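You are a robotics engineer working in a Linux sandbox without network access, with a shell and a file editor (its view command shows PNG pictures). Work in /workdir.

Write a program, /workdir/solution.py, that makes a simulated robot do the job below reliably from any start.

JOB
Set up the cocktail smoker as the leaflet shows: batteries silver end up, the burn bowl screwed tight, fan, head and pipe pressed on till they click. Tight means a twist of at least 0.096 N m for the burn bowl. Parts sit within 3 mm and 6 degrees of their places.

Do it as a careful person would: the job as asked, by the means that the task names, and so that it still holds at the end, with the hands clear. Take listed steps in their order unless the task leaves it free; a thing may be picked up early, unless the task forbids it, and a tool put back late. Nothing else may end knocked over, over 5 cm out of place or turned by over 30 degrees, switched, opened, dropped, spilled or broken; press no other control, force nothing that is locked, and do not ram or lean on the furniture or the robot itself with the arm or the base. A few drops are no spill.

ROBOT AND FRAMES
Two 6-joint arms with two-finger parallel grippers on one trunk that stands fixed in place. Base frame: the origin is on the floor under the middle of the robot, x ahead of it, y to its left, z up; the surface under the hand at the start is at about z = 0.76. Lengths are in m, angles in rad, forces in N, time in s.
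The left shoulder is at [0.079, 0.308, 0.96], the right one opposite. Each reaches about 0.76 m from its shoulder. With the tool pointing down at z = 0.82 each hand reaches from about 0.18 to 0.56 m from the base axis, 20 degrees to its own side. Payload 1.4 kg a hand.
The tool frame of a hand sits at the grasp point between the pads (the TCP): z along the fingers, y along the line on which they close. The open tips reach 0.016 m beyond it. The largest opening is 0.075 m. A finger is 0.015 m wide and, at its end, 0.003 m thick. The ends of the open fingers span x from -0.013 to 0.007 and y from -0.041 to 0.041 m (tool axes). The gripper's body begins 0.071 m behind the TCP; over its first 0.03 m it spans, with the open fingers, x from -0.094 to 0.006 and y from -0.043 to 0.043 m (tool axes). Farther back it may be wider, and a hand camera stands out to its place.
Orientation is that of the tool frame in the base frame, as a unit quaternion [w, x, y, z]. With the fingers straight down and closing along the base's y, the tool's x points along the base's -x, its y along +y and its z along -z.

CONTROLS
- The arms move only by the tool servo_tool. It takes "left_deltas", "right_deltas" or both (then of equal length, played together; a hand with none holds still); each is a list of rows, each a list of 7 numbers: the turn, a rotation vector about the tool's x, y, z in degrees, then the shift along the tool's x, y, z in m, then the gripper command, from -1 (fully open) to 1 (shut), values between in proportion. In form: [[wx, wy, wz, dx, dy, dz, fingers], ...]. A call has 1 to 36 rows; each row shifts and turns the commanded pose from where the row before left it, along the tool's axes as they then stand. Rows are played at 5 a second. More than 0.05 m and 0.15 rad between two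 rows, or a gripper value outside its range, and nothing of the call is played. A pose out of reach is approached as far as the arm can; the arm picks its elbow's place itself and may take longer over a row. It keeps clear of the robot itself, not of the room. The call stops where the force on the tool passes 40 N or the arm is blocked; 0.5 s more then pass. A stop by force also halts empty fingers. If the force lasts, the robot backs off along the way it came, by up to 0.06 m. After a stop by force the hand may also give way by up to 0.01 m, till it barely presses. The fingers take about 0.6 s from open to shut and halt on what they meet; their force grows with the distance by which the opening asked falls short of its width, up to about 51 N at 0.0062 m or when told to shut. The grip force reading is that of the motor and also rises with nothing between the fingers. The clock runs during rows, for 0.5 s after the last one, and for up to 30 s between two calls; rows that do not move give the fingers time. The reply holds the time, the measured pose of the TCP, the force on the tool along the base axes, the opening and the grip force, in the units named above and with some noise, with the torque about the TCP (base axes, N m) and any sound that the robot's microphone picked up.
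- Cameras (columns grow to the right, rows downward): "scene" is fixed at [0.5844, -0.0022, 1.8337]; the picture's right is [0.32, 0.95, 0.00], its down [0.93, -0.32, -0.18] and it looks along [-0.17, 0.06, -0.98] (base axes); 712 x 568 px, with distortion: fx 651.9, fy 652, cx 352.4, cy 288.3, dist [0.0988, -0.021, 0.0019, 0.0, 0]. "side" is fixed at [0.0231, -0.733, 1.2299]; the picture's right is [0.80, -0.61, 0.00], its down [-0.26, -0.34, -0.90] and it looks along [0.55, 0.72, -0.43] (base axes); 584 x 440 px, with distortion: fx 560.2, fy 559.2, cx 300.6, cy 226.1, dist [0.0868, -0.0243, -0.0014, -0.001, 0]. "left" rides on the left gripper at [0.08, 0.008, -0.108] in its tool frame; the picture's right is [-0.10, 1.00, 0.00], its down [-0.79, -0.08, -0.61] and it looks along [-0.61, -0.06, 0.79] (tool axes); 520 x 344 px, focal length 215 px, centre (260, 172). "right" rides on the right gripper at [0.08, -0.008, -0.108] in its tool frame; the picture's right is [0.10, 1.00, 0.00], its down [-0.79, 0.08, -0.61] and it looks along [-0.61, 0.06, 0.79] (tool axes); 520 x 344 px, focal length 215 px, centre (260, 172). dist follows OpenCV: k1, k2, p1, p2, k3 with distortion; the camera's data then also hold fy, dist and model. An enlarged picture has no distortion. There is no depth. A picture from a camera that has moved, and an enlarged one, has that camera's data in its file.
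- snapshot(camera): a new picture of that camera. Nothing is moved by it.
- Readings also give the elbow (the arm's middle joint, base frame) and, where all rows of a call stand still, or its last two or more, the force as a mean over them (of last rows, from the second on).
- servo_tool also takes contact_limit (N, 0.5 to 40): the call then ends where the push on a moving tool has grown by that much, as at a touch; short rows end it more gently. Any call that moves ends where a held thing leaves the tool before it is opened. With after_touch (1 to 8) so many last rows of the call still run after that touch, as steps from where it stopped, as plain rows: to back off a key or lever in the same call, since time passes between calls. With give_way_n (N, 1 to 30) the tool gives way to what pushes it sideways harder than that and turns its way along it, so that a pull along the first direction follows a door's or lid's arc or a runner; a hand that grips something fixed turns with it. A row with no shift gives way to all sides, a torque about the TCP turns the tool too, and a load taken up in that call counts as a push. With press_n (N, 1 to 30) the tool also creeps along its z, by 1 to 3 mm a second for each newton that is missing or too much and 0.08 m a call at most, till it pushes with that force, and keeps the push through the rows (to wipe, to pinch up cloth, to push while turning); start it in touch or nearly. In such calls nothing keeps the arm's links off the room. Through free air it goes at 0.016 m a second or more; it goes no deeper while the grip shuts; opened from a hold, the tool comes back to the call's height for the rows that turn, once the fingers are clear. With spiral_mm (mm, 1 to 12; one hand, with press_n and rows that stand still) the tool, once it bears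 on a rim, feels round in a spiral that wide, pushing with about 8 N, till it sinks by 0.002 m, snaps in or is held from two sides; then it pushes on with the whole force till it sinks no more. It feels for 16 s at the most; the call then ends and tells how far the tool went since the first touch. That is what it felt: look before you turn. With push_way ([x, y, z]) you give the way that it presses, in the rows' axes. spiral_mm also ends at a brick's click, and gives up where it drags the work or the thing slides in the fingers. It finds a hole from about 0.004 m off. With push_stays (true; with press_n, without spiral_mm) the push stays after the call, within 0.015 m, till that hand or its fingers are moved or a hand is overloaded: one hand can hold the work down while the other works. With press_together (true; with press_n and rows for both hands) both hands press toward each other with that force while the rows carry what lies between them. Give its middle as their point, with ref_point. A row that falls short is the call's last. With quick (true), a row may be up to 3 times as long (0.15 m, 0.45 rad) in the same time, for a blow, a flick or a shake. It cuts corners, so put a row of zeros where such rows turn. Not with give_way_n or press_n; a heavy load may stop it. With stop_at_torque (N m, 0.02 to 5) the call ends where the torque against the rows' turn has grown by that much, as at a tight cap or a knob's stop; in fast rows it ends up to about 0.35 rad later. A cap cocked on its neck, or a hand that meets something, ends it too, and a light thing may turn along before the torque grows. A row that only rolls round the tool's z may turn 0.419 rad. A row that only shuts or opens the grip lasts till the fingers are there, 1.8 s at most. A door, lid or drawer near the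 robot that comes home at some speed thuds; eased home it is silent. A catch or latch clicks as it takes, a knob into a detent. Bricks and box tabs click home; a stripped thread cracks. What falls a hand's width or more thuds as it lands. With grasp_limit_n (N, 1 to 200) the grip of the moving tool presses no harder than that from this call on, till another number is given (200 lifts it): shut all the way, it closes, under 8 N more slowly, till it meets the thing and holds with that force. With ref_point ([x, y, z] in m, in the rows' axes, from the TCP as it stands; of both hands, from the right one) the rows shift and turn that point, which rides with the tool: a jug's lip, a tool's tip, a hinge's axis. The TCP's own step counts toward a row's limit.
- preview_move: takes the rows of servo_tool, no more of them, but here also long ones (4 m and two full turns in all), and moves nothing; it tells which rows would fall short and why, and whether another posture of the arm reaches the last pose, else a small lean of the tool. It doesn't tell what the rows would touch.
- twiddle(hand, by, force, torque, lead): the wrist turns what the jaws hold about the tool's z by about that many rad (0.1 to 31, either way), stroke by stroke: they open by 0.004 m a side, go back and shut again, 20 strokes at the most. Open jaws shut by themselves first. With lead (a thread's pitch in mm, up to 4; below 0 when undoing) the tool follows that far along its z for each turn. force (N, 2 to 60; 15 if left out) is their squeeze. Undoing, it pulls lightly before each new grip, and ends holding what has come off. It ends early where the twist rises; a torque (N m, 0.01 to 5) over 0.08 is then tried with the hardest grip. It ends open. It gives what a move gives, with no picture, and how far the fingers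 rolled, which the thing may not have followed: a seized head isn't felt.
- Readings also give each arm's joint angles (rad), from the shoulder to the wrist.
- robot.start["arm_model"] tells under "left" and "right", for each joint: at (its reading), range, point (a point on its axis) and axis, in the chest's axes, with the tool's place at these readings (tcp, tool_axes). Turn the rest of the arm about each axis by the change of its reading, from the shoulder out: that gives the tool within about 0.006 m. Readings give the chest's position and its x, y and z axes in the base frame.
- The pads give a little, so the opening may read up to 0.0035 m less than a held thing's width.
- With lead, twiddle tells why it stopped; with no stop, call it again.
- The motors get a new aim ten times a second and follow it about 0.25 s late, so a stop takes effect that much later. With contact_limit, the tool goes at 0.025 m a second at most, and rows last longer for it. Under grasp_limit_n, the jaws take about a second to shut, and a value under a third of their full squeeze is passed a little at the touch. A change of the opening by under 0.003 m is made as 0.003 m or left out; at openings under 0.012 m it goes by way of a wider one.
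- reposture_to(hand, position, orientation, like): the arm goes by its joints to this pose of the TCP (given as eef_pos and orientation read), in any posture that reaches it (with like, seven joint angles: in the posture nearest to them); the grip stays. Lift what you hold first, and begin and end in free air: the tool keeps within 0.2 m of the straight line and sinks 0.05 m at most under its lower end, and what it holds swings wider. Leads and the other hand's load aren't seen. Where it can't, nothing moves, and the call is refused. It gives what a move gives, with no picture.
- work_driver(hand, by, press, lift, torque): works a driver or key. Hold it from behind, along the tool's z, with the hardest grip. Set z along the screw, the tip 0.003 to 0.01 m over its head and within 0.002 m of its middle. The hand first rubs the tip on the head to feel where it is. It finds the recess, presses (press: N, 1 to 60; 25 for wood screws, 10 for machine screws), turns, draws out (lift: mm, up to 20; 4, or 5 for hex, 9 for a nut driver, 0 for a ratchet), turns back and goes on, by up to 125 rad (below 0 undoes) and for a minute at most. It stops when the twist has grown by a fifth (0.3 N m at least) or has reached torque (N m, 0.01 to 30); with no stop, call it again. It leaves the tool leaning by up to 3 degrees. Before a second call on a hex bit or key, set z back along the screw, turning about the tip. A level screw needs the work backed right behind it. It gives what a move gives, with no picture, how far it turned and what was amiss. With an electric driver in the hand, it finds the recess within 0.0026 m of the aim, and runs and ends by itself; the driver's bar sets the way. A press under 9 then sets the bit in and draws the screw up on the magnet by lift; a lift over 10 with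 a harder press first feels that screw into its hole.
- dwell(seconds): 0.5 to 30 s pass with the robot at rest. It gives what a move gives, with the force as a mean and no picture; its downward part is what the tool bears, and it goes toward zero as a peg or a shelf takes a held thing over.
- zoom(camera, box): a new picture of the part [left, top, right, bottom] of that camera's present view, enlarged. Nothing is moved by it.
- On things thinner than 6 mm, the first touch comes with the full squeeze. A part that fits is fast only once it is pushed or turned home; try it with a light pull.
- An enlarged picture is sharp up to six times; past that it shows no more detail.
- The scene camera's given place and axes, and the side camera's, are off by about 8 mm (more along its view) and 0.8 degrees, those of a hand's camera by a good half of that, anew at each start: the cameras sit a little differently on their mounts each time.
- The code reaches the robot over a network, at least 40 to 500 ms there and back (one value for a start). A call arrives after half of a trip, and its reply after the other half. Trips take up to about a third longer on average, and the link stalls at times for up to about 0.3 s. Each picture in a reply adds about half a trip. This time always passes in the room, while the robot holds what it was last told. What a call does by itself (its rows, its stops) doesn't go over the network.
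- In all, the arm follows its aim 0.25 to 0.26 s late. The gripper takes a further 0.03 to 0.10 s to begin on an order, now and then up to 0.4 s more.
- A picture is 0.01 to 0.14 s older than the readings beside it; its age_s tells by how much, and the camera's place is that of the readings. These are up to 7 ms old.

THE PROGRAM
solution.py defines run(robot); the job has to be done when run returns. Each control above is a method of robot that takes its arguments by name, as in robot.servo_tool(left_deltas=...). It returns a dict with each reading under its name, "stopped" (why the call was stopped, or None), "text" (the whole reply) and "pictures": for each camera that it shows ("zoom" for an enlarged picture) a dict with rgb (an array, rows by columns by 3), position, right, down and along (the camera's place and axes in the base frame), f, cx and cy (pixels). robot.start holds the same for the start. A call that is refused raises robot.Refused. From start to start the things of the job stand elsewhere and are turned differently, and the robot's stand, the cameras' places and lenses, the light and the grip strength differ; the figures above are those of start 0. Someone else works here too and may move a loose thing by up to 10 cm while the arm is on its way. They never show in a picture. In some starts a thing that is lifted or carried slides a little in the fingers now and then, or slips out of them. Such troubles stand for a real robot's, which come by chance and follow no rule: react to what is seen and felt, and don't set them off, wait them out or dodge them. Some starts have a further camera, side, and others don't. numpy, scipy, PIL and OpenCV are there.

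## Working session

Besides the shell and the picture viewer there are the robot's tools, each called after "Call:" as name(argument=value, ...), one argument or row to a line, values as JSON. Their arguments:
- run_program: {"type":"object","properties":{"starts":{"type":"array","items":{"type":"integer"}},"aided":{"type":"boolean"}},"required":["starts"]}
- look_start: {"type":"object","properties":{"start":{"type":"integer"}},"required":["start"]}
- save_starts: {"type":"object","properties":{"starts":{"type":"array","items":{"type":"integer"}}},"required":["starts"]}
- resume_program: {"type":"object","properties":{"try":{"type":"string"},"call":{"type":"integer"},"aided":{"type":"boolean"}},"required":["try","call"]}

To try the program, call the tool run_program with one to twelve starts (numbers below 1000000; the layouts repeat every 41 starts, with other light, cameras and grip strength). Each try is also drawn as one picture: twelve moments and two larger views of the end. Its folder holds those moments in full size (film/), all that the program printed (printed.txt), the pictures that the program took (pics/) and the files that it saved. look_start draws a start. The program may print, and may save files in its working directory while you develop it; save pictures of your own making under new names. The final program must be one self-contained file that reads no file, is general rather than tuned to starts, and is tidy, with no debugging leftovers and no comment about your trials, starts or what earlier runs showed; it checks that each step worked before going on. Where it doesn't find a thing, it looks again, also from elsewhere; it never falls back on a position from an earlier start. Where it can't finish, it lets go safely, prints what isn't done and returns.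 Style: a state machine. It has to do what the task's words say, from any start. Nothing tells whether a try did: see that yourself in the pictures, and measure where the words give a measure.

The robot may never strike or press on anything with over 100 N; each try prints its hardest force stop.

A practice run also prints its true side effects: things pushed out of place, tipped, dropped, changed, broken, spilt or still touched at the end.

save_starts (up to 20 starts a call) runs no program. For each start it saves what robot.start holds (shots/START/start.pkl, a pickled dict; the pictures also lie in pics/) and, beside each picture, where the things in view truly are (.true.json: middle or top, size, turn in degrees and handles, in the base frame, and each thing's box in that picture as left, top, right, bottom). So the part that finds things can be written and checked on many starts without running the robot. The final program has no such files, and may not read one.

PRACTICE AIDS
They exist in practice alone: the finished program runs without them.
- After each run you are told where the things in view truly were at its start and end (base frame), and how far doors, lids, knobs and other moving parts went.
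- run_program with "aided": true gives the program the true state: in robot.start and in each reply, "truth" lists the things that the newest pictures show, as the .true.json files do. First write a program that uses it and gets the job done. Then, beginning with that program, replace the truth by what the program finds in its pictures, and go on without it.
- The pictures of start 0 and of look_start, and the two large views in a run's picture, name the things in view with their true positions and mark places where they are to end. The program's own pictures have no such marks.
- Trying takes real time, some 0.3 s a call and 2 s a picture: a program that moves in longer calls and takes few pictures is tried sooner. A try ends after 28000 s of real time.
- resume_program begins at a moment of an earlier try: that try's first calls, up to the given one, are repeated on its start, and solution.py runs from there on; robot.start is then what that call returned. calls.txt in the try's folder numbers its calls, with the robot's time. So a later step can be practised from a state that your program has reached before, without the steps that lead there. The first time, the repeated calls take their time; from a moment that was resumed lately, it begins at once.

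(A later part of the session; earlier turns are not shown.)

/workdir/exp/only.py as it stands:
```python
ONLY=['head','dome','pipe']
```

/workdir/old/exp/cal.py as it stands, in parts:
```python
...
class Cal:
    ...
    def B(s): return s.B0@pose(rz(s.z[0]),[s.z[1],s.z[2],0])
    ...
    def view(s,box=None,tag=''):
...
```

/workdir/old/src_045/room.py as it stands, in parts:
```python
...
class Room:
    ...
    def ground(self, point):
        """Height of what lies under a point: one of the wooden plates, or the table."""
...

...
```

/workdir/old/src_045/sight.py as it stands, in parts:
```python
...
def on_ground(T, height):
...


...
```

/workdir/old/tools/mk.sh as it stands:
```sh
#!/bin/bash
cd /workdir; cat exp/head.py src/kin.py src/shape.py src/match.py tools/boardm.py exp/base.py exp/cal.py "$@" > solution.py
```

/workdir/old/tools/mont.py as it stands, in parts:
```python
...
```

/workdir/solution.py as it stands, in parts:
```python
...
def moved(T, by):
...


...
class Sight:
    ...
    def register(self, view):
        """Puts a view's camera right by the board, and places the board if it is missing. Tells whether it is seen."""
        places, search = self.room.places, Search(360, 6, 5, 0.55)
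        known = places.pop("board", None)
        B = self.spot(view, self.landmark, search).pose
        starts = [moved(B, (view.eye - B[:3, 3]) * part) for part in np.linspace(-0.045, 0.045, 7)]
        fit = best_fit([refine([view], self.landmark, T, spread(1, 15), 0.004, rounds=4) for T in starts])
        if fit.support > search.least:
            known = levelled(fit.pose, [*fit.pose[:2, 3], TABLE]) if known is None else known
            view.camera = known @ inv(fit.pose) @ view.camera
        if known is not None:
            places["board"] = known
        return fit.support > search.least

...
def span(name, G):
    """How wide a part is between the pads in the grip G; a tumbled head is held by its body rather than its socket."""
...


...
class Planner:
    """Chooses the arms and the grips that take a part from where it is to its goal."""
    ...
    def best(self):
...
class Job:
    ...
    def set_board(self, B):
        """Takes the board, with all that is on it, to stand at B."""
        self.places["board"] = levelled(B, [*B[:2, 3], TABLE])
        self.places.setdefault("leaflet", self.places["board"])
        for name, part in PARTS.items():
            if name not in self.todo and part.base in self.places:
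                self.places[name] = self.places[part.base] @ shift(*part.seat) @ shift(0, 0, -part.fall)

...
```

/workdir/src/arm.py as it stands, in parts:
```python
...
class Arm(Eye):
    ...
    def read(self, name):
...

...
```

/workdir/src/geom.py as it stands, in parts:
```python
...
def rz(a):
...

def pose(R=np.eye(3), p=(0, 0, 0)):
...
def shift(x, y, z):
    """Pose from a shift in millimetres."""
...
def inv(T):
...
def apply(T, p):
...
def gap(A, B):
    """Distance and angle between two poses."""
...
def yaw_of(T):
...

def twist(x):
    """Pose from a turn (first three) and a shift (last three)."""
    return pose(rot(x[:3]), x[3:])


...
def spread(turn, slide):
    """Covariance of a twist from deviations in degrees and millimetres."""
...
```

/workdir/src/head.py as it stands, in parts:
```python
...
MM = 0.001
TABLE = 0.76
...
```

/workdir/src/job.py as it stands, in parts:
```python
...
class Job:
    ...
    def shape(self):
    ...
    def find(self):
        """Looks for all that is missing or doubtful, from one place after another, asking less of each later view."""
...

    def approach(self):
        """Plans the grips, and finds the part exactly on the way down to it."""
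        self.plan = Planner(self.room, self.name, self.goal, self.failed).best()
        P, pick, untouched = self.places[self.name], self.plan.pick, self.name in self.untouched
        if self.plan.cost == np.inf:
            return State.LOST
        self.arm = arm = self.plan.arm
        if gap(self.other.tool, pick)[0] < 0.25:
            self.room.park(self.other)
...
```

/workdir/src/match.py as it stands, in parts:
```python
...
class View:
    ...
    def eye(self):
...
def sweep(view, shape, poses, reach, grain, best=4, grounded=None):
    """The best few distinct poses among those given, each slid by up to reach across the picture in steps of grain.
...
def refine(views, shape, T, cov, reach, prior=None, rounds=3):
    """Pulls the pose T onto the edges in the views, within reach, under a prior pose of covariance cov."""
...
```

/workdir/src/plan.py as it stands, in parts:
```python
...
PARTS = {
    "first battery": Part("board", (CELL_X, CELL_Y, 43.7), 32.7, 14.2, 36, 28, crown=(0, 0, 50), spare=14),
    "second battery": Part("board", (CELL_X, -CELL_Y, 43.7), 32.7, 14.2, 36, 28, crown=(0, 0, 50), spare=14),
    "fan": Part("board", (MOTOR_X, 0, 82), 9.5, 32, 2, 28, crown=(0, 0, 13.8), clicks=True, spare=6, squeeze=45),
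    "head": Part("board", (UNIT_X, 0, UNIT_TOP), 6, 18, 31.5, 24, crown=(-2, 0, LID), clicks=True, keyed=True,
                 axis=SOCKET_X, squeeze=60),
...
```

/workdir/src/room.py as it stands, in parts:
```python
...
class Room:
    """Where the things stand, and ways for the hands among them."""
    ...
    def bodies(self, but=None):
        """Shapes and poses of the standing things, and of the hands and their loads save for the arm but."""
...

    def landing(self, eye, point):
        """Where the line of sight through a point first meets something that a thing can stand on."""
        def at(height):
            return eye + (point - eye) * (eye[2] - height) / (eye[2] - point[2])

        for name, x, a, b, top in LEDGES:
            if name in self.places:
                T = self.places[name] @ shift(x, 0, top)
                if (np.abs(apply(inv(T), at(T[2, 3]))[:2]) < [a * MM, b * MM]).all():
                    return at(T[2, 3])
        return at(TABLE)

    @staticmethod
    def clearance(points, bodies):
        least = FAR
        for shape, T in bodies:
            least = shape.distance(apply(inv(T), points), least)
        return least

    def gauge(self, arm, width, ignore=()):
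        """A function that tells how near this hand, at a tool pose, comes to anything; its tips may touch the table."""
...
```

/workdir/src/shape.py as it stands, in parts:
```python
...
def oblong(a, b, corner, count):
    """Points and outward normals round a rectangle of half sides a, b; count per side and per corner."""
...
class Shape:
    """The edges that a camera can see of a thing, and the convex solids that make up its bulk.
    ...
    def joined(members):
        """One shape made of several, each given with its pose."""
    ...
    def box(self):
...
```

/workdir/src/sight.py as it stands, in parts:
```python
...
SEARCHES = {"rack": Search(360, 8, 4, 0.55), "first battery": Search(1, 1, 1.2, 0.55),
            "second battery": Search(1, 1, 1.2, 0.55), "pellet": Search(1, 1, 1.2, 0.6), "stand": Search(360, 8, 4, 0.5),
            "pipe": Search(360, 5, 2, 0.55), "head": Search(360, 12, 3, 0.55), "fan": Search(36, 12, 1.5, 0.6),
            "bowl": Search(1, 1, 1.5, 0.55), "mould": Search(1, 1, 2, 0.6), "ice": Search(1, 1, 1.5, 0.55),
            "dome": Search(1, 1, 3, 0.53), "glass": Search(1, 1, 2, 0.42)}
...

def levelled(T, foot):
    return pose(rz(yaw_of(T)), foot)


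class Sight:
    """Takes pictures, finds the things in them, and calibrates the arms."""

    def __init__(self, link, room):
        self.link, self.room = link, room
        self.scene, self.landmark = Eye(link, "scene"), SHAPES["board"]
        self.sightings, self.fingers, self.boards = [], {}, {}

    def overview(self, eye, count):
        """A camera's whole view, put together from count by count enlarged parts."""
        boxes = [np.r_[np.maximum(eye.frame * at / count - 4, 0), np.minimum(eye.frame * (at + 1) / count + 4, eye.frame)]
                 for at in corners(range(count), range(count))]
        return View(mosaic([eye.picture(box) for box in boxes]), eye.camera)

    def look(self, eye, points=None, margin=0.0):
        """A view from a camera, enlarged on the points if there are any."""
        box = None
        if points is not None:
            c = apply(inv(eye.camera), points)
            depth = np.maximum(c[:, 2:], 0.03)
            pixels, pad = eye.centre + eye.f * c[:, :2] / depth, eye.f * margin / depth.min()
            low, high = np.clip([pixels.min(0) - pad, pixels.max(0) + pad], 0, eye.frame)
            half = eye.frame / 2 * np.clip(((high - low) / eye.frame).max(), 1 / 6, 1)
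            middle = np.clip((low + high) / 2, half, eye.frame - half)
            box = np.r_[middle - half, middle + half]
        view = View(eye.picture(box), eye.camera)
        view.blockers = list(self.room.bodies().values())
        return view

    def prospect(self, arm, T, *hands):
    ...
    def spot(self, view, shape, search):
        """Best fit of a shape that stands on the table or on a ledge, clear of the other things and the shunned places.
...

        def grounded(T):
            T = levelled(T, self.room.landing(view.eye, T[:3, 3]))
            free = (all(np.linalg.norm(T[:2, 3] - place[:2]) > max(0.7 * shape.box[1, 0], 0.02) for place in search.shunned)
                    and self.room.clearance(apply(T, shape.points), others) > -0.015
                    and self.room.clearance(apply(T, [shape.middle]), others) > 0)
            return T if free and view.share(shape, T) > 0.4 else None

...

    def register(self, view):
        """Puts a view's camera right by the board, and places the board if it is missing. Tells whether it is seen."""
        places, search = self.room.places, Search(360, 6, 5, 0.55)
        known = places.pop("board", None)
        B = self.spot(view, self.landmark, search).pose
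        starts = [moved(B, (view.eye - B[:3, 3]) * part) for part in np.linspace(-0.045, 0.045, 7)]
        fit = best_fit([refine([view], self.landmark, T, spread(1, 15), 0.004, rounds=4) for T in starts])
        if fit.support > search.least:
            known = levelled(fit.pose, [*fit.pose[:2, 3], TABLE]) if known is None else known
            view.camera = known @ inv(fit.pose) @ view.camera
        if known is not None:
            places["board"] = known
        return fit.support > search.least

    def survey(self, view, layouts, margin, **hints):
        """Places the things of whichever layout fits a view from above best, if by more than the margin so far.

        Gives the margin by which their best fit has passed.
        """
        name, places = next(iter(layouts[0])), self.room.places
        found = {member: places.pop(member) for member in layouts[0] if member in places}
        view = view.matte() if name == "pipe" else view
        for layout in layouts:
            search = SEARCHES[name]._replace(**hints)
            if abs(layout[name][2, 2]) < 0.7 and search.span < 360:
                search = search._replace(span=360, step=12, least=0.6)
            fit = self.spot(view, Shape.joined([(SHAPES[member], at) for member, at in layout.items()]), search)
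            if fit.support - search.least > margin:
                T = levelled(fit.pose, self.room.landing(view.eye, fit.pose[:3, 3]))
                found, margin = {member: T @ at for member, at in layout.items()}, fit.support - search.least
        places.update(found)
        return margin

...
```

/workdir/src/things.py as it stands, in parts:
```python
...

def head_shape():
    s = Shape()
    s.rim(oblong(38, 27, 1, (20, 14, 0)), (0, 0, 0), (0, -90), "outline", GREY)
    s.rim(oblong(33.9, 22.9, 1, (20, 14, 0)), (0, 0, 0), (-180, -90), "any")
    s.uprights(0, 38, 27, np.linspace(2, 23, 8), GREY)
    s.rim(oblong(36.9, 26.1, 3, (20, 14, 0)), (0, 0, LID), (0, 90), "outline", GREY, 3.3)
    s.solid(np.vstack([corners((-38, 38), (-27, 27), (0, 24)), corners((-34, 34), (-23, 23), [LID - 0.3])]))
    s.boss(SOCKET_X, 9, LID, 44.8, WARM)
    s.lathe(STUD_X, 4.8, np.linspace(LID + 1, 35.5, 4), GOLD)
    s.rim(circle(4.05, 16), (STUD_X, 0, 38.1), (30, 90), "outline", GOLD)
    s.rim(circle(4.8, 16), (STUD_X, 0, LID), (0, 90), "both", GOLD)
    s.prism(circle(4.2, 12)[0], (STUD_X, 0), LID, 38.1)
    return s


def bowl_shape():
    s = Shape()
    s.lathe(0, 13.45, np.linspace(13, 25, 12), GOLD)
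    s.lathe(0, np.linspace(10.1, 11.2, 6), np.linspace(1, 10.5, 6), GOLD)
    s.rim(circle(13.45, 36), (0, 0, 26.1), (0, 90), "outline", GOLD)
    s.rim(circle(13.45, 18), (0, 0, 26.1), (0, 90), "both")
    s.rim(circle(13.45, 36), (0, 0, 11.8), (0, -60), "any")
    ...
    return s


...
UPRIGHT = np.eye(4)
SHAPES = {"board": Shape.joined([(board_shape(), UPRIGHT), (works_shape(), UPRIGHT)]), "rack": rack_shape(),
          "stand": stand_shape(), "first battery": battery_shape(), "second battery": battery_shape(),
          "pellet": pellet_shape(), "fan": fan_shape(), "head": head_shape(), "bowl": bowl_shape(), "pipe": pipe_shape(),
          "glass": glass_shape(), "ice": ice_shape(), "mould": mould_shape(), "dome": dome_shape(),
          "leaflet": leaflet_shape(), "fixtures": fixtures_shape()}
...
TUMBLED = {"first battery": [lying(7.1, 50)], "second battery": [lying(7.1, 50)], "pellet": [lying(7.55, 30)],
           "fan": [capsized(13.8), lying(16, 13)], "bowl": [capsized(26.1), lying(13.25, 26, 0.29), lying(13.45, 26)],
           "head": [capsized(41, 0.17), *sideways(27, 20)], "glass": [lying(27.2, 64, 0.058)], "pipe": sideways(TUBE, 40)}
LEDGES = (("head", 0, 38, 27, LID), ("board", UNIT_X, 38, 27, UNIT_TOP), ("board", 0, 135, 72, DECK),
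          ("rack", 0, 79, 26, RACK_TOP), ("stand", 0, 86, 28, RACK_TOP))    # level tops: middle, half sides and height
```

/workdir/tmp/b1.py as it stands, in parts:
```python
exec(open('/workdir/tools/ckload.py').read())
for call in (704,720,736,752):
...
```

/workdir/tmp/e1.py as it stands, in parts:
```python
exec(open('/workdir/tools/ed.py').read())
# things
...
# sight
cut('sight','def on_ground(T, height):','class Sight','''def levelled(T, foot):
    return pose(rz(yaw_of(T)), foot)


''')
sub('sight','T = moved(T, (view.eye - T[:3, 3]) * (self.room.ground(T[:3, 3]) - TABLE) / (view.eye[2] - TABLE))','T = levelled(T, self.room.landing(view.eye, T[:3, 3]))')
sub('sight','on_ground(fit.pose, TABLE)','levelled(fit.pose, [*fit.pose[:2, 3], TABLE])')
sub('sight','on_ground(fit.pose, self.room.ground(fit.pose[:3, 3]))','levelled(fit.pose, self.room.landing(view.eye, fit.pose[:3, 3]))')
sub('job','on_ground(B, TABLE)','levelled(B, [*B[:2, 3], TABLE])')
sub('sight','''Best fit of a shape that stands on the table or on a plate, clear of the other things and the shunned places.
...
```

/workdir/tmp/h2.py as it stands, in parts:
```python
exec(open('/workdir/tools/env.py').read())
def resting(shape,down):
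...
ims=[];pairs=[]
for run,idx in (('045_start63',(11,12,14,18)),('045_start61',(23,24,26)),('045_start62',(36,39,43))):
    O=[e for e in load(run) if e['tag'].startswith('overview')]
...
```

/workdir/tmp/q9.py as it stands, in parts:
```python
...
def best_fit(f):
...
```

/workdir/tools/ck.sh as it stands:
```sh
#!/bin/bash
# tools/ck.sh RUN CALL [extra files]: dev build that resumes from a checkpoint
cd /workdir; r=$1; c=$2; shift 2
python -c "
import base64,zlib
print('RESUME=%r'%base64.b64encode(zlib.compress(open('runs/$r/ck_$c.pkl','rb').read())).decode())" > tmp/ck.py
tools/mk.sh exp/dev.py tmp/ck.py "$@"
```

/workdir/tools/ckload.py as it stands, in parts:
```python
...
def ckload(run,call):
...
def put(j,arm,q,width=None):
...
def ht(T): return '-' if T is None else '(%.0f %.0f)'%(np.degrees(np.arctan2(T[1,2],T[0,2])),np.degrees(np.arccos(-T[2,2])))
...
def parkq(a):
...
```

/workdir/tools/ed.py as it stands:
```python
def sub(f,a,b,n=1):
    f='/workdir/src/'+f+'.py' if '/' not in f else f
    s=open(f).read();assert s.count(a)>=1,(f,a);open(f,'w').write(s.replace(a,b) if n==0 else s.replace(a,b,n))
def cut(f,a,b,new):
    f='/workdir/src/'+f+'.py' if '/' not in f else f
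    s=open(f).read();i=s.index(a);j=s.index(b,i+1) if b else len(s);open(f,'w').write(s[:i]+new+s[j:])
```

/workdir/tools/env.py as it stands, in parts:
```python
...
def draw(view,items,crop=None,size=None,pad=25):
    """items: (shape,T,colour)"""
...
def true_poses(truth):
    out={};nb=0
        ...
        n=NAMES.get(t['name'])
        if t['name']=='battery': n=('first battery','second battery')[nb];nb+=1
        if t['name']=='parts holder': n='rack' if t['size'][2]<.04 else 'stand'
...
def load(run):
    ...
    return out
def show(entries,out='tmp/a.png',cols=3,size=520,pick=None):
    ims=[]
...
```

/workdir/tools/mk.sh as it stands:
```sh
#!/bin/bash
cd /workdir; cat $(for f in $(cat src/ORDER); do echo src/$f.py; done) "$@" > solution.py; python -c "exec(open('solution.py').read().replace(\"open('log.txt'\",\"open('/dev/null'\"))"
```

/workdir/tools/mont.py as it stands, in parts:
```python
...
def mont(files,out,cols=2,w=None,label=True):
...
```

```bash
cd /workdir && nproc && cat > tmp/s1.py <<'E'
exec(open('/workdir/tools/env.py').read())
from multiprocessing import Pool
CASES=[('045_start61','first battery',(554,-103),(3,4)),('045_start61','second battery',(545,-116),(8,10)),('045_start61','fan',(489,-120),(13,14)),
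('045_start61','head',(517,-83),(23,24)),('045_start63','head',(466,-196),(11,12)),('045_start62','head',(526,-50),(36,37,39)),('045_start63','glass',(562,66),(20,21,22,23,24,25)),
('045_start61','glass',(535,199),(32,33)),('045_start61','dome',(529,115),(36,37,38)),('045_start62','dome',(500,266),(46,47,48)),('045_start62','first battery',(568,-23),(3,6,7)),('045_start62','fan',(497,-60),(31,32,33)),
('045_start63','first battery',(542,-180),(3,4)),('045_start63','second battery',(523,-271),(5,6)),('045_start63','fan',(523,-182),(7,8,9))]
def one(c):
    run,name,last,idx=c;out=[];ims=[]
    O=[e for e in load(run) if e['tag'].startswith('overview')]
    for i in idx:
        v=O[i]['views'][0];room=Room({});room.places=dict(O[i]['places']);room.places.pop(name,None)
        S=Sight.__new__(Sight);S.room=room;res=[];spot=S.spot
        def sp(*a):
            f=spot(*a);res.append('%.2f(%.0f)'%(f.support,np.degrees(np.arccos(min(f.pose[2,2],1)))));return f
        S.spot=sp
        m=S.survey(v,[{name:r} for r in (UPRIGHT,*TUMBLED.get(name,()))],0,last=shift(*last,800))
        P=room.places.get(name)
        out.append('%s %s %d %s %s margin %.2f %s'%(run[-2:],name,i,O[i]['tag'][9:],' '.join(res),m,'' if P is None else (P[:3,3]*1e3).round()))
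        if P is not None:
            im=draw(v,[(SHAPES[name],P,(255,0,255))],[0],190);cv2.putText(im,'%s/%d'%(run[-2:],i),(3,14),0,.5,(255,255,0),1);ims.append(im)
    return out,ims
cv2.setNumThreads(1)
with Pool(os.cpu_count()) as p: R=p.map(one,CASES,1)
for o,_ in R: print(*o,sep='\n')
mont([i for _,m in R for i in m],'tmp/a.png',8)
E
time OMP_NUM_THREADS=1 OPENBLAS_NUM_THREADS=1 python tmp/s1.py
```

```text
2
61 first battery 3 scene 0.87(0) 0.59(0) margin 0.32 [ 556. -104.  834.]
61 first battery 4 right 0.81(0) 0.66(0) margin 0.26 [ 561. -105.  834.]
61 second battery 8 scene 0.59(3) 0.90(8) margin 0.30 [ 546. -138.  767.]
61 second battery 10 right 0.64(2) 0.71(8) margin 0.11 [ 542. -140.  767.]
61 fan 13 scene 0.93(1) 0.73(0) 0.60(1) margin 0.33 [ 491. -121.  779.]
61 fan 14 right 0.88(1) 0.62(5) 0.69(0) margin 0.28 [ 504. -117.  760.]
61 head 23 scene 0.47(0) 0.73(6) 0.52(1) 0.53(6) margin 0.18 [519. -76. 875.]
61 head 24 right 0.40(5) 0.69(3) 0.45(1) 0.45(1) margin 0.14 [ 384. -136.  801.]
63 head 11 scene 0.55(12) 0.79(9) 0.61(7) 0.60(6) margin 0.24 [ 518. -135.  875.]
63 head 12 right 0.41(1) 0.61(6) 0.49(0) 0.48(6) margin 0.06 [ 377. -210.  801.]
62 head 36 scene 0.46(5) 0.62(9) 0.55(3) 0.70(2) margin 0.15 [ 364. -149.  787.]
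62 head 37 right 0.52(0) 0.42(7) 0.60(6) 0.57(7) margin 0.05 [ 349. -161.  787.]
62 head 39 right 0.38(0) 0.49(4) 0.53(1) 0.56(0) margin 0.01 [ 362. -149.  787.]
63 glass 20 scene 0.88(15) 0.70(2) margin 0.46 [565.  69. 779.]
63 glass 21 left 0.57(11) 0.63(8) margin 0.15 [555.  77. 779.]
63 glass 22 right 0.38(4) 0.61(2) margin 0.01 [ 757. -353.  785.]
63 glass 23 left 0.86(15) 0.59(12) margin 0.44 [565.  66. 779.]
63 glass 24 right 0.55(12) 0.65(5) margin 0.13 [574.  82. 779.]
63 glass 25 left 0.43(8) 0.51(9) margin 0.01 [562.  85. 779.]
61 glass 32 scene 0.40(5) 0.66(5) margin 0.06 [513. -40. 888.]
61 glass 33 left 0.42(6) 0.84(0) margin 0.24 [503. 213. 785.]
61 dome 36 scene 0.51(2) margin 0.00 
61 dome 37 left 0.43(5) margin 0.00 
61 dome 38 right 0.47(0) margin 0.00 
62 dome 46 scene 0.51(1) margin 0.00 
62 dome 47 left 0.52(0) margin 0.00 
62 dome 48 right 0.46(6) margin 0.00 
62 first battery 3 scene 0.62(2) 0.87(0) margin 0.27 [623.  48. 786.]
62 first battery 6 right 0.74(9) 0.66(5) margin 0.19 [ 546. -250.  769.]
62 first battery 7 left 0.49(3) 0.72(3) margin 0.12 [602.  67. 786.]
62 fan 31 scene 0.41(4) 0.85(1) 0.52(3) margin 0.25 [501. -93. 774.]
62 fan 32 right 0.58(10) 0.67(5) 0.62(0) margin 0.07 [ 481. -107.  774.]
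62 fan 33 left 0.43(6) 0.78(2) 0.65(2) margin 0.18 [497. -87. 774.]
63 first battery 3 scene 0.59(9) 0.84(0) margin 0.24 [ 539. -211.  767.]
63 first battery 4 right 0.52(5) 0.74(0) margin 0.14 [ 538. -212.  767.]
63 second battery 5 scene 0.73(6) 0.83(0) margin 0.23 [ 535. -273.  767.]
63 second battery 6 right 0.71(11) 0.89(2) margin 0.29 [ 532. -275.  767.]
63 fan 7 scene 0.38(3) 0.76(2) 0.62(4) margin 0.16 [ 553. -308.  774.]
63 fan 8 right 0.42(5) 0.67(2) 0.59(2) margin 0.07 [ 553. -308.  774.]
63 fan 9 left 0.45(2) 0.58(9) 0.64(0) margin 0.04 [868. 239. 776.]
real	2m6.725s
user	3m52.385s
sys	0m5.144s
```

```bash
cd /workdir && cat > tmp/e2.py <<'E'
exec(open('/workdir/tools/ed.py').read())
cut('room','    def landing(self, eye, point):','    @staticmethod','''    def landing(self, shape, T, eye):
        """The level pose, along the line of sight through T, at which a shape first meets a top that is wide enough for it."""
        def at(height):
            return eye + (T[:3, 3] - eye) * (eye[2] - height) / (eye[2] - T[2, 3])

        for name, x, a, b, height in LEDGES:
            if name in self.places and shape.box[1, 0] < b * MM:
                top = self.places[name] @ shift(x, 0, height)
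                if (np.abs(apply(inv(top), at(top[2, 3]))[:2]) / MM < [a + 3, b + 3]).all():
                    return levelled(T, at(top[2, 3]))
        return levelled(T, at(TABLE))

''')
cut('sight','def levelled(T, foot):','class Sight','')
sub('geom','def twist(x):','''def levelled(T, place):
    return pose(rz(yaw_of(T)), place)


def twist(x):''')
cut('sight','        def grounded(T):','    def register','''        feet = [T[:2, 3] for name, T in self.room.places.items() if name in PARTS]

        def grounded(T):
            T = self.room.landing(shape, T, view.eye)
            free = (all(np.linalg.norm(T[:2, 3] - place[:2]) > max(0.7 * shape.box[1, 0], 0.02) for place in search.shunned)
                    and all(np.linalg.norm(T[:2, 3] - foot) > 0.016 for foot in feet)
                    and self.room.clearance(apply(T, shape.points), others) > -0.015
                    and self.room.clearance(apply(T, [shape.middle]), others) > 0)
            return T if free and view.share(shape, T) > 0.4 else None

        def weighed(T, lean):
            fit = refine([view], shape, T, spread((lean, lean, 6), (6, 6, 2)), 0.006, rounds=4)
            share = view.share(shape, fit.pose)
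            margin = fit.support * (share > 0.4) - 0.3 * (1 - share) ** 2 - 0.08 * (lean > 1) - search.least
            far = 0 if search.last is None else np.linalg.norm((fit.pose - search.last)[:2, 3])
            return fit._replace(support=search.least + margin / (1 + (far / 0.3) ** 2))

        found = sweep(view, shape, poses, 1.45 * reach, search.grain * MM, best=8, grounded=grounded)
        return best_fit([weighed(T, lean) for T in found for lean in ([0.3] if search.last is None else [0.3, 5])])

''')
sub('sight','''bodies().values())

        feet''','''bodies().values())
        feet''')
sub('sight','''            fit = self.spot(view, Shape.joined([(SHAPES[member], at) for member, at in layout.items()]), search)
''','''            shape = Shape.joined([(SHAPES[member], at) for member, at in layout.items()])
            fit = self.spot(view, shape, search)
''')
sub('sight','levelled(fit.pose, self.room.landing(view.eye, fit.pose[:3, 3]))','self.room.landing(shape, fit.pose, view.eye)')
E
python tmp/e2.py; tools/mk.sh; time OMP_NUM_THREADS=1 OPENBLAS_NUM_THREADS=1 python tmp/s1.py
```

```text
61 first battery 3 scene 0.87(0) 0.59(0) margin 0.32 [ 556. -104.  834.]
61 first battery 4 right 0.81(0) 0.66(0) margin 0.26 [ 561. -105.  834.]
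61 second battery 8 scene 0.57(0) 0.82(0) margin 0.22 [ 544. -136.  767.]
61 second battery 10 right 0.58(0) 0.67(0) margin 0.07 [ 539. -140.  767.]
61 fan 13 scene 0.92(0) 0.73(0) 0.59(0) margin 0.32 [ 491. -121.  779.]
61 fan 14 right 0.87(0) 0.57(0) 0.69(0) margin 0.27 [ 489. -128.  779.]
61 head 23 scene 0.47(0) 0.66(0) 0.52(0) 0.50(0) margin 0.11 [ 384. -128.  801.]
61 head 24 right 0.39(0) 0.69(0) 0.46(0) 0.43(0) margin 0.14 [ 379. -134.  801.]
63 head 11 scene 0.45(9) 0.70(0) 0.56(11) 0.55(11) margin 0.15 [ 374. -203.  801.]
63 head 12 right 0.43(0) 0.58(0) 0.49(0) 0.44(0) margin 0.03 [ 376. -207.  801.]
62 head 36 scene 0.44(5) 0.57(0) 0.55(0) 0.67(0) margin 0.12 [ 365. -148.  787.]
62 head 37 right 0.52(0) 0.41(0) 0.55(6) 0.55(0) margin 0.00 
62 head 39 right 0.40(0) 0.41(0) 0.53(0) 0.56(0) margin 0.01 [ 362. -149.  787.]
63 glass 20 scene 0.80(15) 0.61(8) margin 0.38 [565.  69. 779.]
63 glass 21 left 0.49(11) 0.55(8) margin 0.07 [555.  77. 779.]
63 glass 22 right 0.35(0) 0.60(0) margin 0.00 
63 glass 23 left 0.78(15) 0.59(0) margin 0.36 [565.  66. 779.]
63 glass 24 right 0.44(10) 0.58(5) margin 0.02 [575.  81. 779.]
63 glass 25 left 0.43(12) 0.50(0) margin 0.01 [560.  80. 779.]
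61 glass 32 scene 0.39(0) 0.57(0) margin 0.00 
61 glass 33 left 0.39(0) 0.84(0) margin 0.24 [503. 213. 785.]
61 dome 36 scene 0.51(0) margin 0.00 
61 dome 37 left 0.42(0) margin 0.00 
61 dome 38 right 0.47(0) margin 0.00 
62 dome 46 scene 0.51(0) margin 0.00 
62 dome 47 left 0.52(0) margin 0.00 
62 dome 48 right 0.50(0) margin 0.00 
62 first battery 3 scene 0.60(0) 0.67(0) margin 0.07 [627.  48. 786.]
62 first battery 6 right 0.54(17) 0.66(0) margin 0.06 [ 672. -372.  767.]
62 first battery 7 left 0.49(0) 0.71(0) margin 0.11 [603.  66. 786.]
62 fan 31 scene 0.56(0) 0.84(0) 0.58(4) margin 0.24 [501. -93. 774.]
62 fan 32 right 0.57(0) 0.62(0) 0.62(0) margin 0.02 [779. 590. 776.]
62 fan 33 left 0.38(0) 0.77(0) 0.61(0) margin 0.17 [497. -87. 774.]
63 first battery 3 scene 0.53(9) 0.84(0) margin 0.24 [ 539. -211.  767.]
63 first battery 4 right 0.49(0) 0.74(0) margin 0.14 [ 538. -212.  767.]
63 second battery 5 scene 0.66(6) 0.83(0) margin 0.23 [ 535. -273.  767.]
63 second battery 6 right 0.63(11) 0.87(0) margin 0.27 [ 533. -275.  767.]
63 fan 7 scene 0.50(0) 0.73(0) 0.60(0) margin 0.13 [ 553. -308.  774.]
63 fan 8 right 0.39(0) 0.66(0) 0.58(0) margin 0.06 [ 553. -308.  774.]
63 fan 9 left 0.43(0) 0.56(9) 0.64(0) margin 0.04 [868. 239. 776.]
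real	2m6.518s
user	3m53.181s
sys	0m4.845s
```

View /workdir/tmp/a.png

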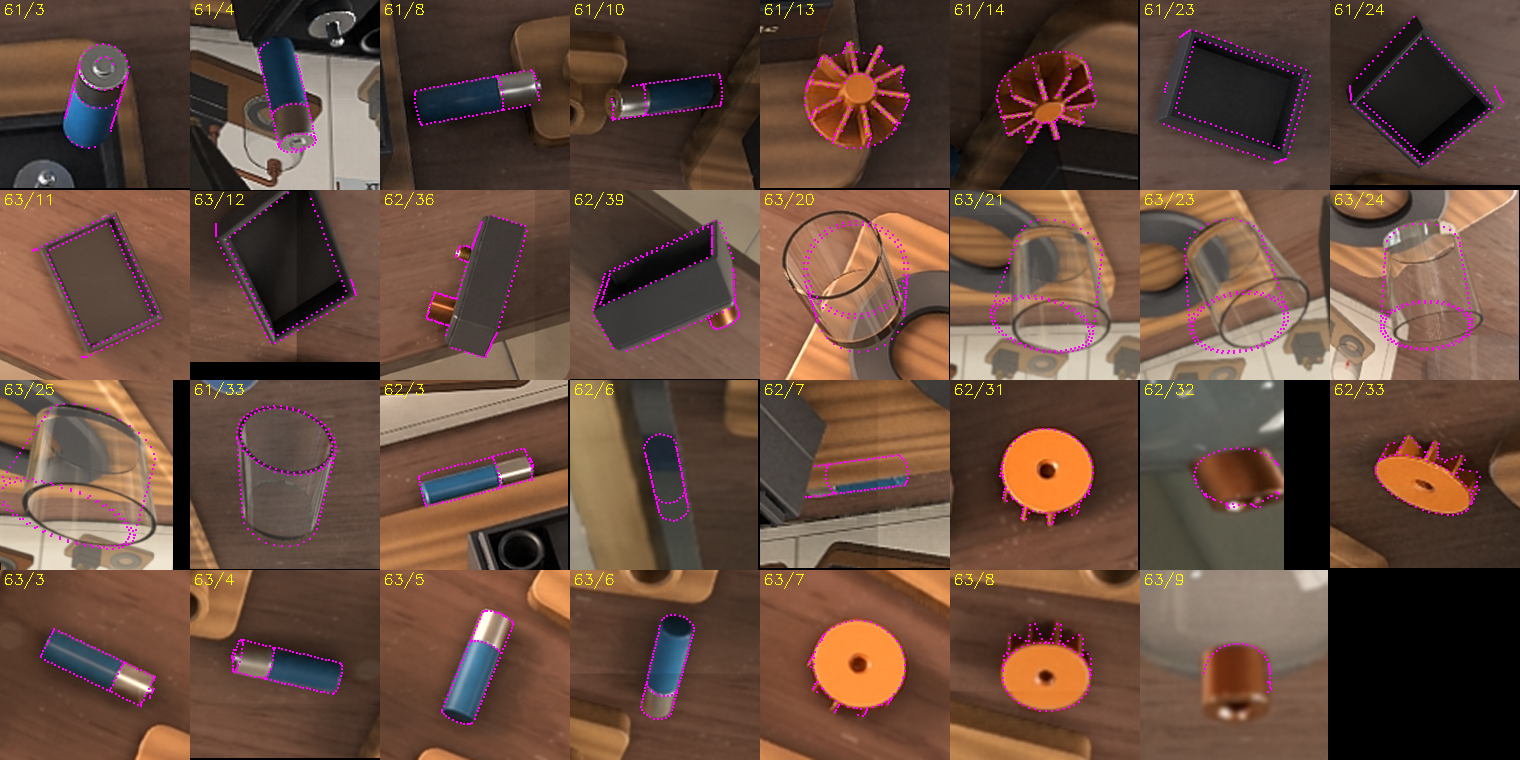

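```bash
cd /workdir && cat > tmp/h3.py <<'E'
exec(open('/workdir/tools/env.py').read())
src=open('/workdir/src/things.py').read()
body=src[src.index('def head_shape'):src.index('def bowl_shape')]
data=[]
for run,idx in (('045_start63',(11,12,14,18)),('045_start61',(23,24,26))):
    O=[e for e in load(run) if e['tag'].startswith('overview')]
    for i in idx:
        v=O[i]['views'][0];room=Room({});room.places=dict(O[i]['places'])
        S=Sight.__new__(Sight);S.room=room;at=TUMBLED['head'][0]
        f=S.spot(v,Shape.joined([(SHAPES['head'],at)]),SEARCHES['head']);data.append((v,f.pose@at))
for a,fil,z0,mode in ((33.9,0,0,'any'),(34.4,0,0,'any'),(34.3,1,1,'any'),(34.3,1,1,'outline'),(34.3,1,1,'both'),(34.3,1.5,1.5,'any'),(34.0,1.5,1.5,'any'),(34.6,1,1,'any')):
    exec(body.replace('oblong(33.9, 22.9,',f'oblong({a}, {a-11},').replace('(-180, -90), "any")',f'(-180, -90), "{mode}", fillet={fil})').replace('(-27, 27), (0, 24)',f'(-27, 27), ({z0}, 24)'))
    s=head_shape();fs=[refine([v],s,T,spread(3,4),.003,rounds=5) for v,T in data]
    print(a,fil,mode,np.array([f.support for f in fs]),[f.count for f in fs],'%.3f'%np.mean([f.support for f in fs]),np.array([-f.pose[2,0] for f in fs]),np.array([-f.pose[2,1] for f in fs]))
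E
python tmp/h3.py
```

```text
33.9 0 any [0.73 0.63 0.72 0.71 0.76 0.74 0.72] [132, 115, 97, 132, 138, 132, 118] 0.716 [0.14 0.25 0.21 0.2  0.11 0.19 0.22] [-0.02  0.05  0.    0.02 -0.01  0.01  0.11]
34.4 0 any [0.73 0.72 0.64 0.76 0.8  0.75 0.86] [152, 123, 111, 132, 120, 132, 118] 0.751 [0.14 0.21 0.18 0.19 0.15 0.23 0.18] [-0.06  0.02 -0.07  0.07  0.06 -0.01  0.06]
34.3 1 any [0.74 0.73 0.64 0.77 0.82 0.75 0.88] [152, 123, 111, 132, 120, 132, 118] 0.760 [0.15 0.21 0.18 0.18 0.16 0.22 0.18] [-0.06  0.02 -0.07  0.07  0.1  -0.01  0.06]
34.3 1 outline [0.65 0.82 0.85 0.86 0.8  0.8  0.91] [104, 70, 61, 98, 86, 98, 84] 0.813 [0.16 0.19 0.21 0.18 0.15 0.21 0.18] [-0.05  0.05 -0.03  0.02  0.1   0.02  0.06]
34.3 1 both [0.69 0.7  0.6  0.82 0.9  0.68 0.88] [84, 101, 75, 98, 108, 98, 84] 0.751 [0.16 0.16 0.19 0.14 0.18 0.15 0.17] [ 0.    0.03 -0.03  0.04  0.01  0.04  0.03]
34.3 1.5 any [0.73 0.75 0.65 0.78 0.81 0.74 0.9 ] [152, 123, 111, 132, 122, 132, 118] 0.763 [0.15 0.22 0.19 0.18 0.17 0.22 0.18] [-0.07  0.03 -0.08  0.07  0.1  -0.01  0.06]
34.0 1.5 any [0.77 0.68 0.64 0.77 0.79 0.74 0.83] [132, 123, 111, 132, 118, 132, 118] 0.746 [0.14 0.19 0.18 0.18 0.14 0.22 0.19] [-0.05  0.01 -0.07  0.03  0.05 -0.    0.07]
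34.6 1 any [0.75 0.76 0.71 0.76 0.83 0.72 0.93] [132, 123, 98, 152, 122, 132, 118] 0.778 [0.13 0.22 0.19 0.17 0.18 0.21 0.17] [ 0.05  0.03 -0.02  0.05  0.09  0.    0.05]
```

```bash
cd /workdir && sed -i 's/oblong(33.9, 22.9, 1/oblong(34.6, 23.6, 1/' src/things.py && cat > tmp/s2.py <<'E'
exec(open('/workdir/tools/ckload.py').read())
import glob
from multiprocessing import Pool
def one(run):
    calls=sorted(int(f.split('_')[-1][:-4]) for f in glob.glob(f'/workdir/runs/{run}/ck_*.pkl'))
    for c in calls:
        if pickle.load(open(f'/workdir/runs/{run}/ck_{c}.pkl','rb'))['state']=='approach': break
    j=ckload(run,c);old=dict(j.places);E=load(run);O=[]
    for e in E:
        if not e['tag'].startswith('overview'): break
        O.append(e)
    for n in set(j.places)-{'board','leaflet'}: del j.places[n]
    j.doubts={}
    for a in j.arms.values(): put(j,a,parkq(a))
    used=[0]
    def ov(first):
        for e in O[1:]:
            used[0]+=1;yield e['views'][0]
    j.sight.overviews=ov;j.find()
    return run,used[0],len(O)-1,j.doubts,' '.join('%s %s'%(n[:5],'%.0f'%(gap(old[n],j.places[n])[0]*1e3) if n in j.places else 'NONE') for n in old if n in ('rack','stand','head','fan','bowl','mould','dome','glass'))
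cv2.setNumThreads(1)
with Pool(2) as p:
    for r in p.imap(one,['043_start%d'%k for k in range(90,102)]): print(*r)
E
time OMP_NUM_THREADS=1 OPENBLAS_NUM_THREADS=1 python tmp/s2.py
```

```text
043_start90 3 3 {} fan 0 bowl 0 dome 0 rack 2 stand 0 mould 7 head 3 glass 1
043_start91 2 2 {} rack 0 head 0 fan 0 bowl 0 mould 0 dome 0 stand 0 glass 1
043_start92 3 3 {} rack 0 stand 0 fan 0 bowl 0 mould 0 dome 1 glass 0 head 0
043_start93 2 2 {} stand 0 fan 0 bowl 0 mould 0 dome 0 glass 1 rack 0 head 0
043_start94 3 3 {} stand 0 fan 0 bowl 0 mould 0 dome 0 glass 0 rack 2 head 0
043_start95 3 3 {} stand 1 fan 0 bowl 0 mould 0 rack 3 glass 0 head 3 dome 9
043_start96 3 3 {} head 0 fan 0 bowl 0 mould 0 rack 0 stand 0 glass 1 dome 0
043_start97 4 4 {} rack 0 stand 0 fan 0 bowl 0 mould 0 dome 0 glass 0 head 1
043_start98 2 2 {} stand 1 head 0 fan 0 bowl 0 mould 0 dome 0 rack 1 glass 10
043_start99 2 2 {} rack 0 stand 0 fan 0 bowl 0 dome 1 glass 0 head 3 mould 0
043_start100 3 3 {} stand 0 fan 0 bowl 0 mould 0 rack 2 glass 0 head 3 dome 0
043_start101 3 3 {} stand 1 head 0 fan 0 bowl 0 mould 0 rack 0 dome 0 glass 3
real	3m52.828s
user	7m26.051s
sys	0m1.494s
```

```bash
cd /workdir && python - <<'E'
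s=open('/workdir/tmp/s2.py').read()
s=s.replace("    return run,","""    out=[]
    for n in ('first battery','head','glass','ice','dome'):
        e=[e for e in E if e['tag']==n+' approach'][1];T=e['fits'][0][1]
        out.append('%s old %.0f new %.0f'%(n,*(np.linalg.norm((T-X)[:2,3])*1e3 for X in (old[n],j.places[n]))))
    return run,out
    return run,""").replace("range(90,102)","(90,95,98,100)")
open('/workdir/tmp/s3.py','w').write(s)
E
time OMP_NUM_THREADS=1 OPENBLAS_NUM_THREADS=1 python tmp/s3.py
```

```text
043_start90 ['first battery old 7 new 9', 'head old 1 new 4', 'glass old 1 new 1', 'ice old 12 new 19', 'dome old 7 new 7']
043_start95 ['first battery old 6 new 9', 'head old 3 new 5', 'glass old 7 new 7', 'ice old 9 new 9', 'dome old 5 new 4']
043_start98 ['first battery old 3 new 2', 'head old 1 new 1', 'glass old 7 new 17', 'ice old 2 new 2', 'dome old 3 new 3']
043_start100 ['first battery old 6 new 8', 'head old 1 new 4', 'glass old 2 new 2', 'ice old 1 new 1', 'dome old 5 new 5']
real	1m36.997s
user	2m42.414s
sys	0m1.163s
```

```bash
cd /workdir && cat > tmp/e3.py <<'E'
exec(open('/workdir/tools/ed.py').read())
cut('room','    def landing(self, shape, T, eye):','    @staticmethod','''    def ground(self, shape, point, eye):
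        """Height at which the line of sight through a point first meets a top that is wide enough for a shape to stand on."""
        for name, x, a, b, height in LEDGES:
            if name in self.places and shape.box[1, 0] < b * MM:
                top = self.places[name] @ shift(x, 0, height)
                met = eye + (point - eye) * (eye[2] - top[2, 3]) / (eye[2] - point[2])
                if (np.abs(apply(inv(top), met)[:2]) / MM < [a + 3, b + 3]).all():
                    return top[2, 3]
        return TABLE

''')
cut('geom','def levelled(T, place):','def twist','''def on_ground(T, height):
    return pose(rz(yaw_of(T)), [*T[:2, 3], height])


''')
sub('sight','T = self.room.landing(shape, T, view.eye)','T = moved(T, (view.eye - T[:3, 3]) * (self.room.ground(shape, T[:3, 3], view.eye) - TABLE) / (view.eye[2] - TABLE))')
sub('sight','levelled(fit.pose, [*fit.pose[:2, 3], TABLE])','on_ground(fit.pose, TABLE)')
sub('sight','self.room.landing(shape, fit.pose, view.eye)','on_ground(fit.pose, self.room.ground(shape, fit.pose[:3, 3], view.eye))')
sub('job','levelled(B, [*B[:2, 3], TABLE])','on_ground(B, TABLE)')
E
python tmp/e3.py && tools/mk.sh && awk 'length>130' solution.py; grep -c levelled solution.py
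cat > tmp/p1.py <<'E'
exec(open('/workdir/tools/ckload.py').read())
j=ckload('045_start63',452) if os.path.exists('runs/045_start63/ck_452.pkl') else None
for a in j.arms.values(): put(j,a,parkq(a),75)
rng=np.random.default_rng(1)
for k,rest in enumerate(TUMBLED['head']):
    for yaw in range(0,360,45):
        j.places['head']=pose(rz(np.radians(yaw)),[.38+rng.uniform(0,.05),-.2+rng.uniform(0,.08),TABLE])@rest
        t=time.time();p=Planner(j.room,'head',j.goal,[]).best()
        print(k,yaw,'%.1f'%p.cost,p.arm and p.arm.hand,ht(p.pick),p.taker and p.taker.hand,ht(p.put),p.arm and '%.0f'%span('head',inv(j.places['head'])@p.pick),'%.1fs'%(time.time()-t))
E
python tmp/p1.py; ls runs/045_start6[123]/ck_* | sed 's/.*start//;s/.pkl//' | sort -t_ -k1,1 -k2n | tr '\n' ' '
```

```text
0
0 0 10.1 right (180 10) left (-55 50) 54 1.6s
0 45 10.0 right (-135 10) left (-55 50) 54 1.2s
0 90 10.1 right (-90 20) left (-55 50) 54 1.8s
0 135 10.5 left (-45 50) right (15 25) 54 1.7s
0 180 12.0 right (180 0) left (-25 65) 54 1.2s
0 225 12.8 right (45 10) left (-25 65) 54 1.2s
0 270 11.5 right (-90 15) left (-5 55) 54 1.7s
0 315 10.1 right (135 20) left (-55 50) 54 1.8s
1 0 8.9 left (0 50) right (-15 30) 29 1.7s
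1 45 11.9 right (45 10) left (-45 50) 29 1.3s
1 90 12.3 right (90 10) left (-45 50) 29 1.8s
1 135 9.5 right (135 10) left (-45 50) 29 1.8s
1 180 9.2 right (180 5) left (-35 50) 29 1.6s
1 225 9.1 right (-135 10) left (-45 50) 29 1.3s
1 270 6.8 left (-90 35) right (-5 25) 29 1.7s
1 315 6.8 left (-45 45) right (-5 25) 29 1.6s
2 0 6.8 right (0 0) left (-65 55) 29 1.8s
2 45 6.8 right (40 0) left (-65 55) 29 1.2s
2 90 6.7 right (-90 5) left (-55 50) 29 1.8s
2 135 7.9 left (-45 30) right (75 35) 29 2.1s
2 180 7.6 right (-0 25) left (-55 50) 29 1.8s
2 225 7.6 right (45 25) left (-55 50) 29 1.4s
2 270 8.3 right (90 20) left (-45 50) 29 2.2s
2 315 6.7 right (135 5) left (-55 50) 29 2.0s
61/ck_0 61/ck_64 61/ck_83 61/ck_93 61/ck_97 61/ck_98 61/ck_119 61/ck_122 61/ck_142 61/ck_156 61/ck_171 61/ck_185 61/ck_199 61/ck_202 61/ck_212 61/ck_221 61/ck_225 61/ck_226 61/ck_237 61/ck_256 61/ck_276 61/ck_286 61/ck_287 61/ck_296 61/ck_300 61/ck_301 61/ck_322 61/ck_325 61/ck_345 61/ck_348 61/ck_408 61/ck_419 61/ck_423 61/ck_424 61/ck_515 61/ck_525 61/ck_529 61/ck_530 61/ck_551 61/ck_561 61/ck_573 61/ck_603 61/ck_612 61/ck_623 61/ck_644 61/ck_653 61/ck_655 61/ck_676 61/ck_685 61/ck_689 61/ck_690 61/ck_781 61/ck_872 62/ck_0 62/ck_64 62/ck_83 62/ck_93 62/ck_97 62/ck_98 62/ck_109 62/ck_118 62/ck_157 62/ck_166 62/ck_193 62/ck_201 62/ck_210 62/ck_212 62/ck_273 62/ck_276 62/ck_287 62/ck_376 62/ck_437 62/ck_440 62/ck_449 62/ck_453 62/ck_454 62/ck_505 62/ck_514 62/ck_528 62/ck_561 62/ck_568 62/ck_577 62/ck_588 62/ck_592 62/ck_593 62/ck_684 62/ck_693 62/ck_697 62/ck_698 62/ck_709 62/ck_719 62/ck_743 62/ck_752 62/ck_761 62/ck_783 62/ck_792 62/ck_802 62/ck_805 62/ck_806 62/ck_897 63/ck_0 63/ck_64 63/ck_83 63/ck_94 63/ck_98 63/ck_99 63/ck_120 63/ck_130 63/ck_142 63/ck_164 63/ck_170 63/ck_179 63/ck_189 63/ck_193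 63/ck_194 63/ck_215 63/ck_226 63/ck_238 63/ck_289 63/ck_297 63/ck_306 63/ck_316 63/ck_320 63/ck_321 63/ck_362 63/ck_371 63/ck_383 63/ck_416 63/ck_427 63/ck_436 63/ck_447 63/ck_451 63/ck_452 63/ck_543 63/ck_560 63/ck_569 63/ck_573 63/ck_574 63/ck_635 63/ck_638 63/ck_709 63/ck_770 63/ck_772 63/ck_783 63/ck_795 63/ck_799 63/ck_800 63/ck_811 63/ck_820 63/ck_1002 63/ck_1120 63/ck_1226 63/ck_1237 
```

```bash
cd /workdir && echo "ONLY=['first battery']" > tmp/only.py && tools/ck.sh 045_start61 98 tmp/only.py
```

```text
(no output)
```

Call:
resume_program(
  try="045_start61",
  call=98,
)

```text
start 61: the program ran to its end; ended at 274 s after 68 calls; force stops 0; side effects: none; picture: runs/046_start61/film.png
truly, at the start (base frame, m): battery middle [0.548, -0.221, 0.799], turned -91.0 degrees; battery middle [0.547, -0.273, 0.799], turned -91.0 degrees; oak pellet middle [0.546, -0.325, 0.789], turned -91.0 degrees; rocks glass middle [0.536, 0.226, 0.792], turned -123.0 degrees; ice ball middle [0.406, 0.202, 0.783], turned -67.0 degrees; smoke dome middle [0.673, 0.308, 0.825], turned -90.0 degrees; fan wheel middle [0.4, -0.2, 0.767], turned -110.0 degrees; smoker head middle [0.38, -0.308, 0.782], turned -108.0 degrees; burn bowl middle [0.46, -0.387, 0.773], turned -131.0 degrees; smoke pipe middle [0.648, -0.357, 0.815], turned 98.0 degrees; ice mould middle [0.406, 0.202, 0.765], turned -67.0 degrees; smoker board middle [0.547, -0.006, 0.806], turned -95.0 degrees; parts holder middle [0.547, -0.273, 0.774], turned -91.0 degrees
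truly, at the end (base frame, m): battery middle [0.552, -0.07, 0.829], turned -50.0 degrees; battery middle [0.546, -0.272, 0.799], turned -91.0 degrees; oak pellet middle [0.545, -0.324, 0.789], turned -91.0 degrees; rocks glass middle [0.536, 0.226, 0.792], turned -123.0 degrees; ice ball middle [0.406, 0.202, 0.783], turned -67.0 degrees; smoke dome middle [0.673, 0.308, 0.825], turned -90.0 degrees; fan wheel middle [0.4, -0.2, 0.767], turned -110.0 degrees; smoker head middle [0.38, -0.308, 0.782], turned -108.0 degrees; burn bowl middle [0.46, -0.387, 0.773], turned -131.0 degrees; smoke pipe middle [0.648, -0.357, 0.815], turned 98.0 degrees; saucer middle [0.161, -0.826, 0.93], turned 175.0 degrees; ice mould middle [0.406, 0.202, 0.765], turned -67.0 degrees
The smoker is set up.
```

```bash
cd /workdir && grep -v "^    " runs/046_start61/log.txt | cut -c1-150 | head -30; echo "ONLY=['head']" > tmp/only.py && tools/ck.sh 045_start63 452 tmp/only.py
```

```text
== find ['first battery'] t 163.2 real 129 call 98
  spot (1, 1, 1.2, 0.55) 0.87 96 [ 556.21 -104.26  833.74] 0
  spot (360, 12, 1.2, 0.6) 0.59 88 [ 287.42 -458.45  759.2 ] -94
== approach ['first battery'] t 172.4 real 147 call 109
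  plan ('right', '4.7', '(20 30)', '(36 30)') None
  locate first battery 0.89 99 moved [-0.1 0.1 0.0 deg | -2.0 1.8 5.1 mm] 1
  locate first battery 0.89 100 moved [-0.1 0.0 0.0 deg | -2.2 1.7 5.2 mm] 1
  locate first battery 0.88 104 moved [-0.5 0.2 0.0 deg | 0.2 -0.0 0.8 mm] 1
== grasp ['first battery'] t 189.6 real 161 call 114
  settle True [-0.22 -0.61 -2.13]
  grip (0, 35) 13.2 32.2
== carry ['first battery'] t 201.2 real 172 call 119
== align ['first battery'] t 209.6 real 183 call 121
  set board [541.74   8.49 760.33] -93.8
  locate first battery 0.82 139 moved [0.1 -0.1 -0.0 deg | 0.4 -0.6 0.9 mm] goal [0.2 0.1 110.7 deg | 0.6 0.7 59.1 mm] 2
  settle True [-0.76 -0.09 -0.35]
  locate first battery 0.84 145 moved [-0.1 0.3 -0.0 deg | -0.0 -0.7 0.7 mm] goal [-0.6 0.1 110.3 deg | 0.8 -0.5 40.1 mm] 2
  settle True [0.93 0.67 1.31]
  locate first battery 0.80 142 moved [0.1 -0.1 -0.0 deg | -0.3 0.1 -0.2 mm] goal [0.3 -0.3 110.4 deg | -0.7 0.6 40.8 mm] 2
== insert ['first battery'] t 239.5 real 230 call 147
== press ['first battery'] t 247.6 real 238 call 149
== release ['first battery'] t 254.9 real 248 call 153
  grip (22.2, 200) 22.0 0.0
== check ['first battery'] t 258.3 real 251 call 155
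  grip (75.0,) 74.8 0.1
  locate first battery 0.79 102 moved [0.1 0.1 0.0 deg | 0.1 -0.2 -0.3 mm] goal [0.1 0.1 0.0 deg | 0.1 -0.2 -0.3 mm] 2
== finish [] t 260.1 real 259 call 164
end
  first battery[0.0 0.0 0.0 deg | 62.6 10.2 43.7 mm]
  board
```

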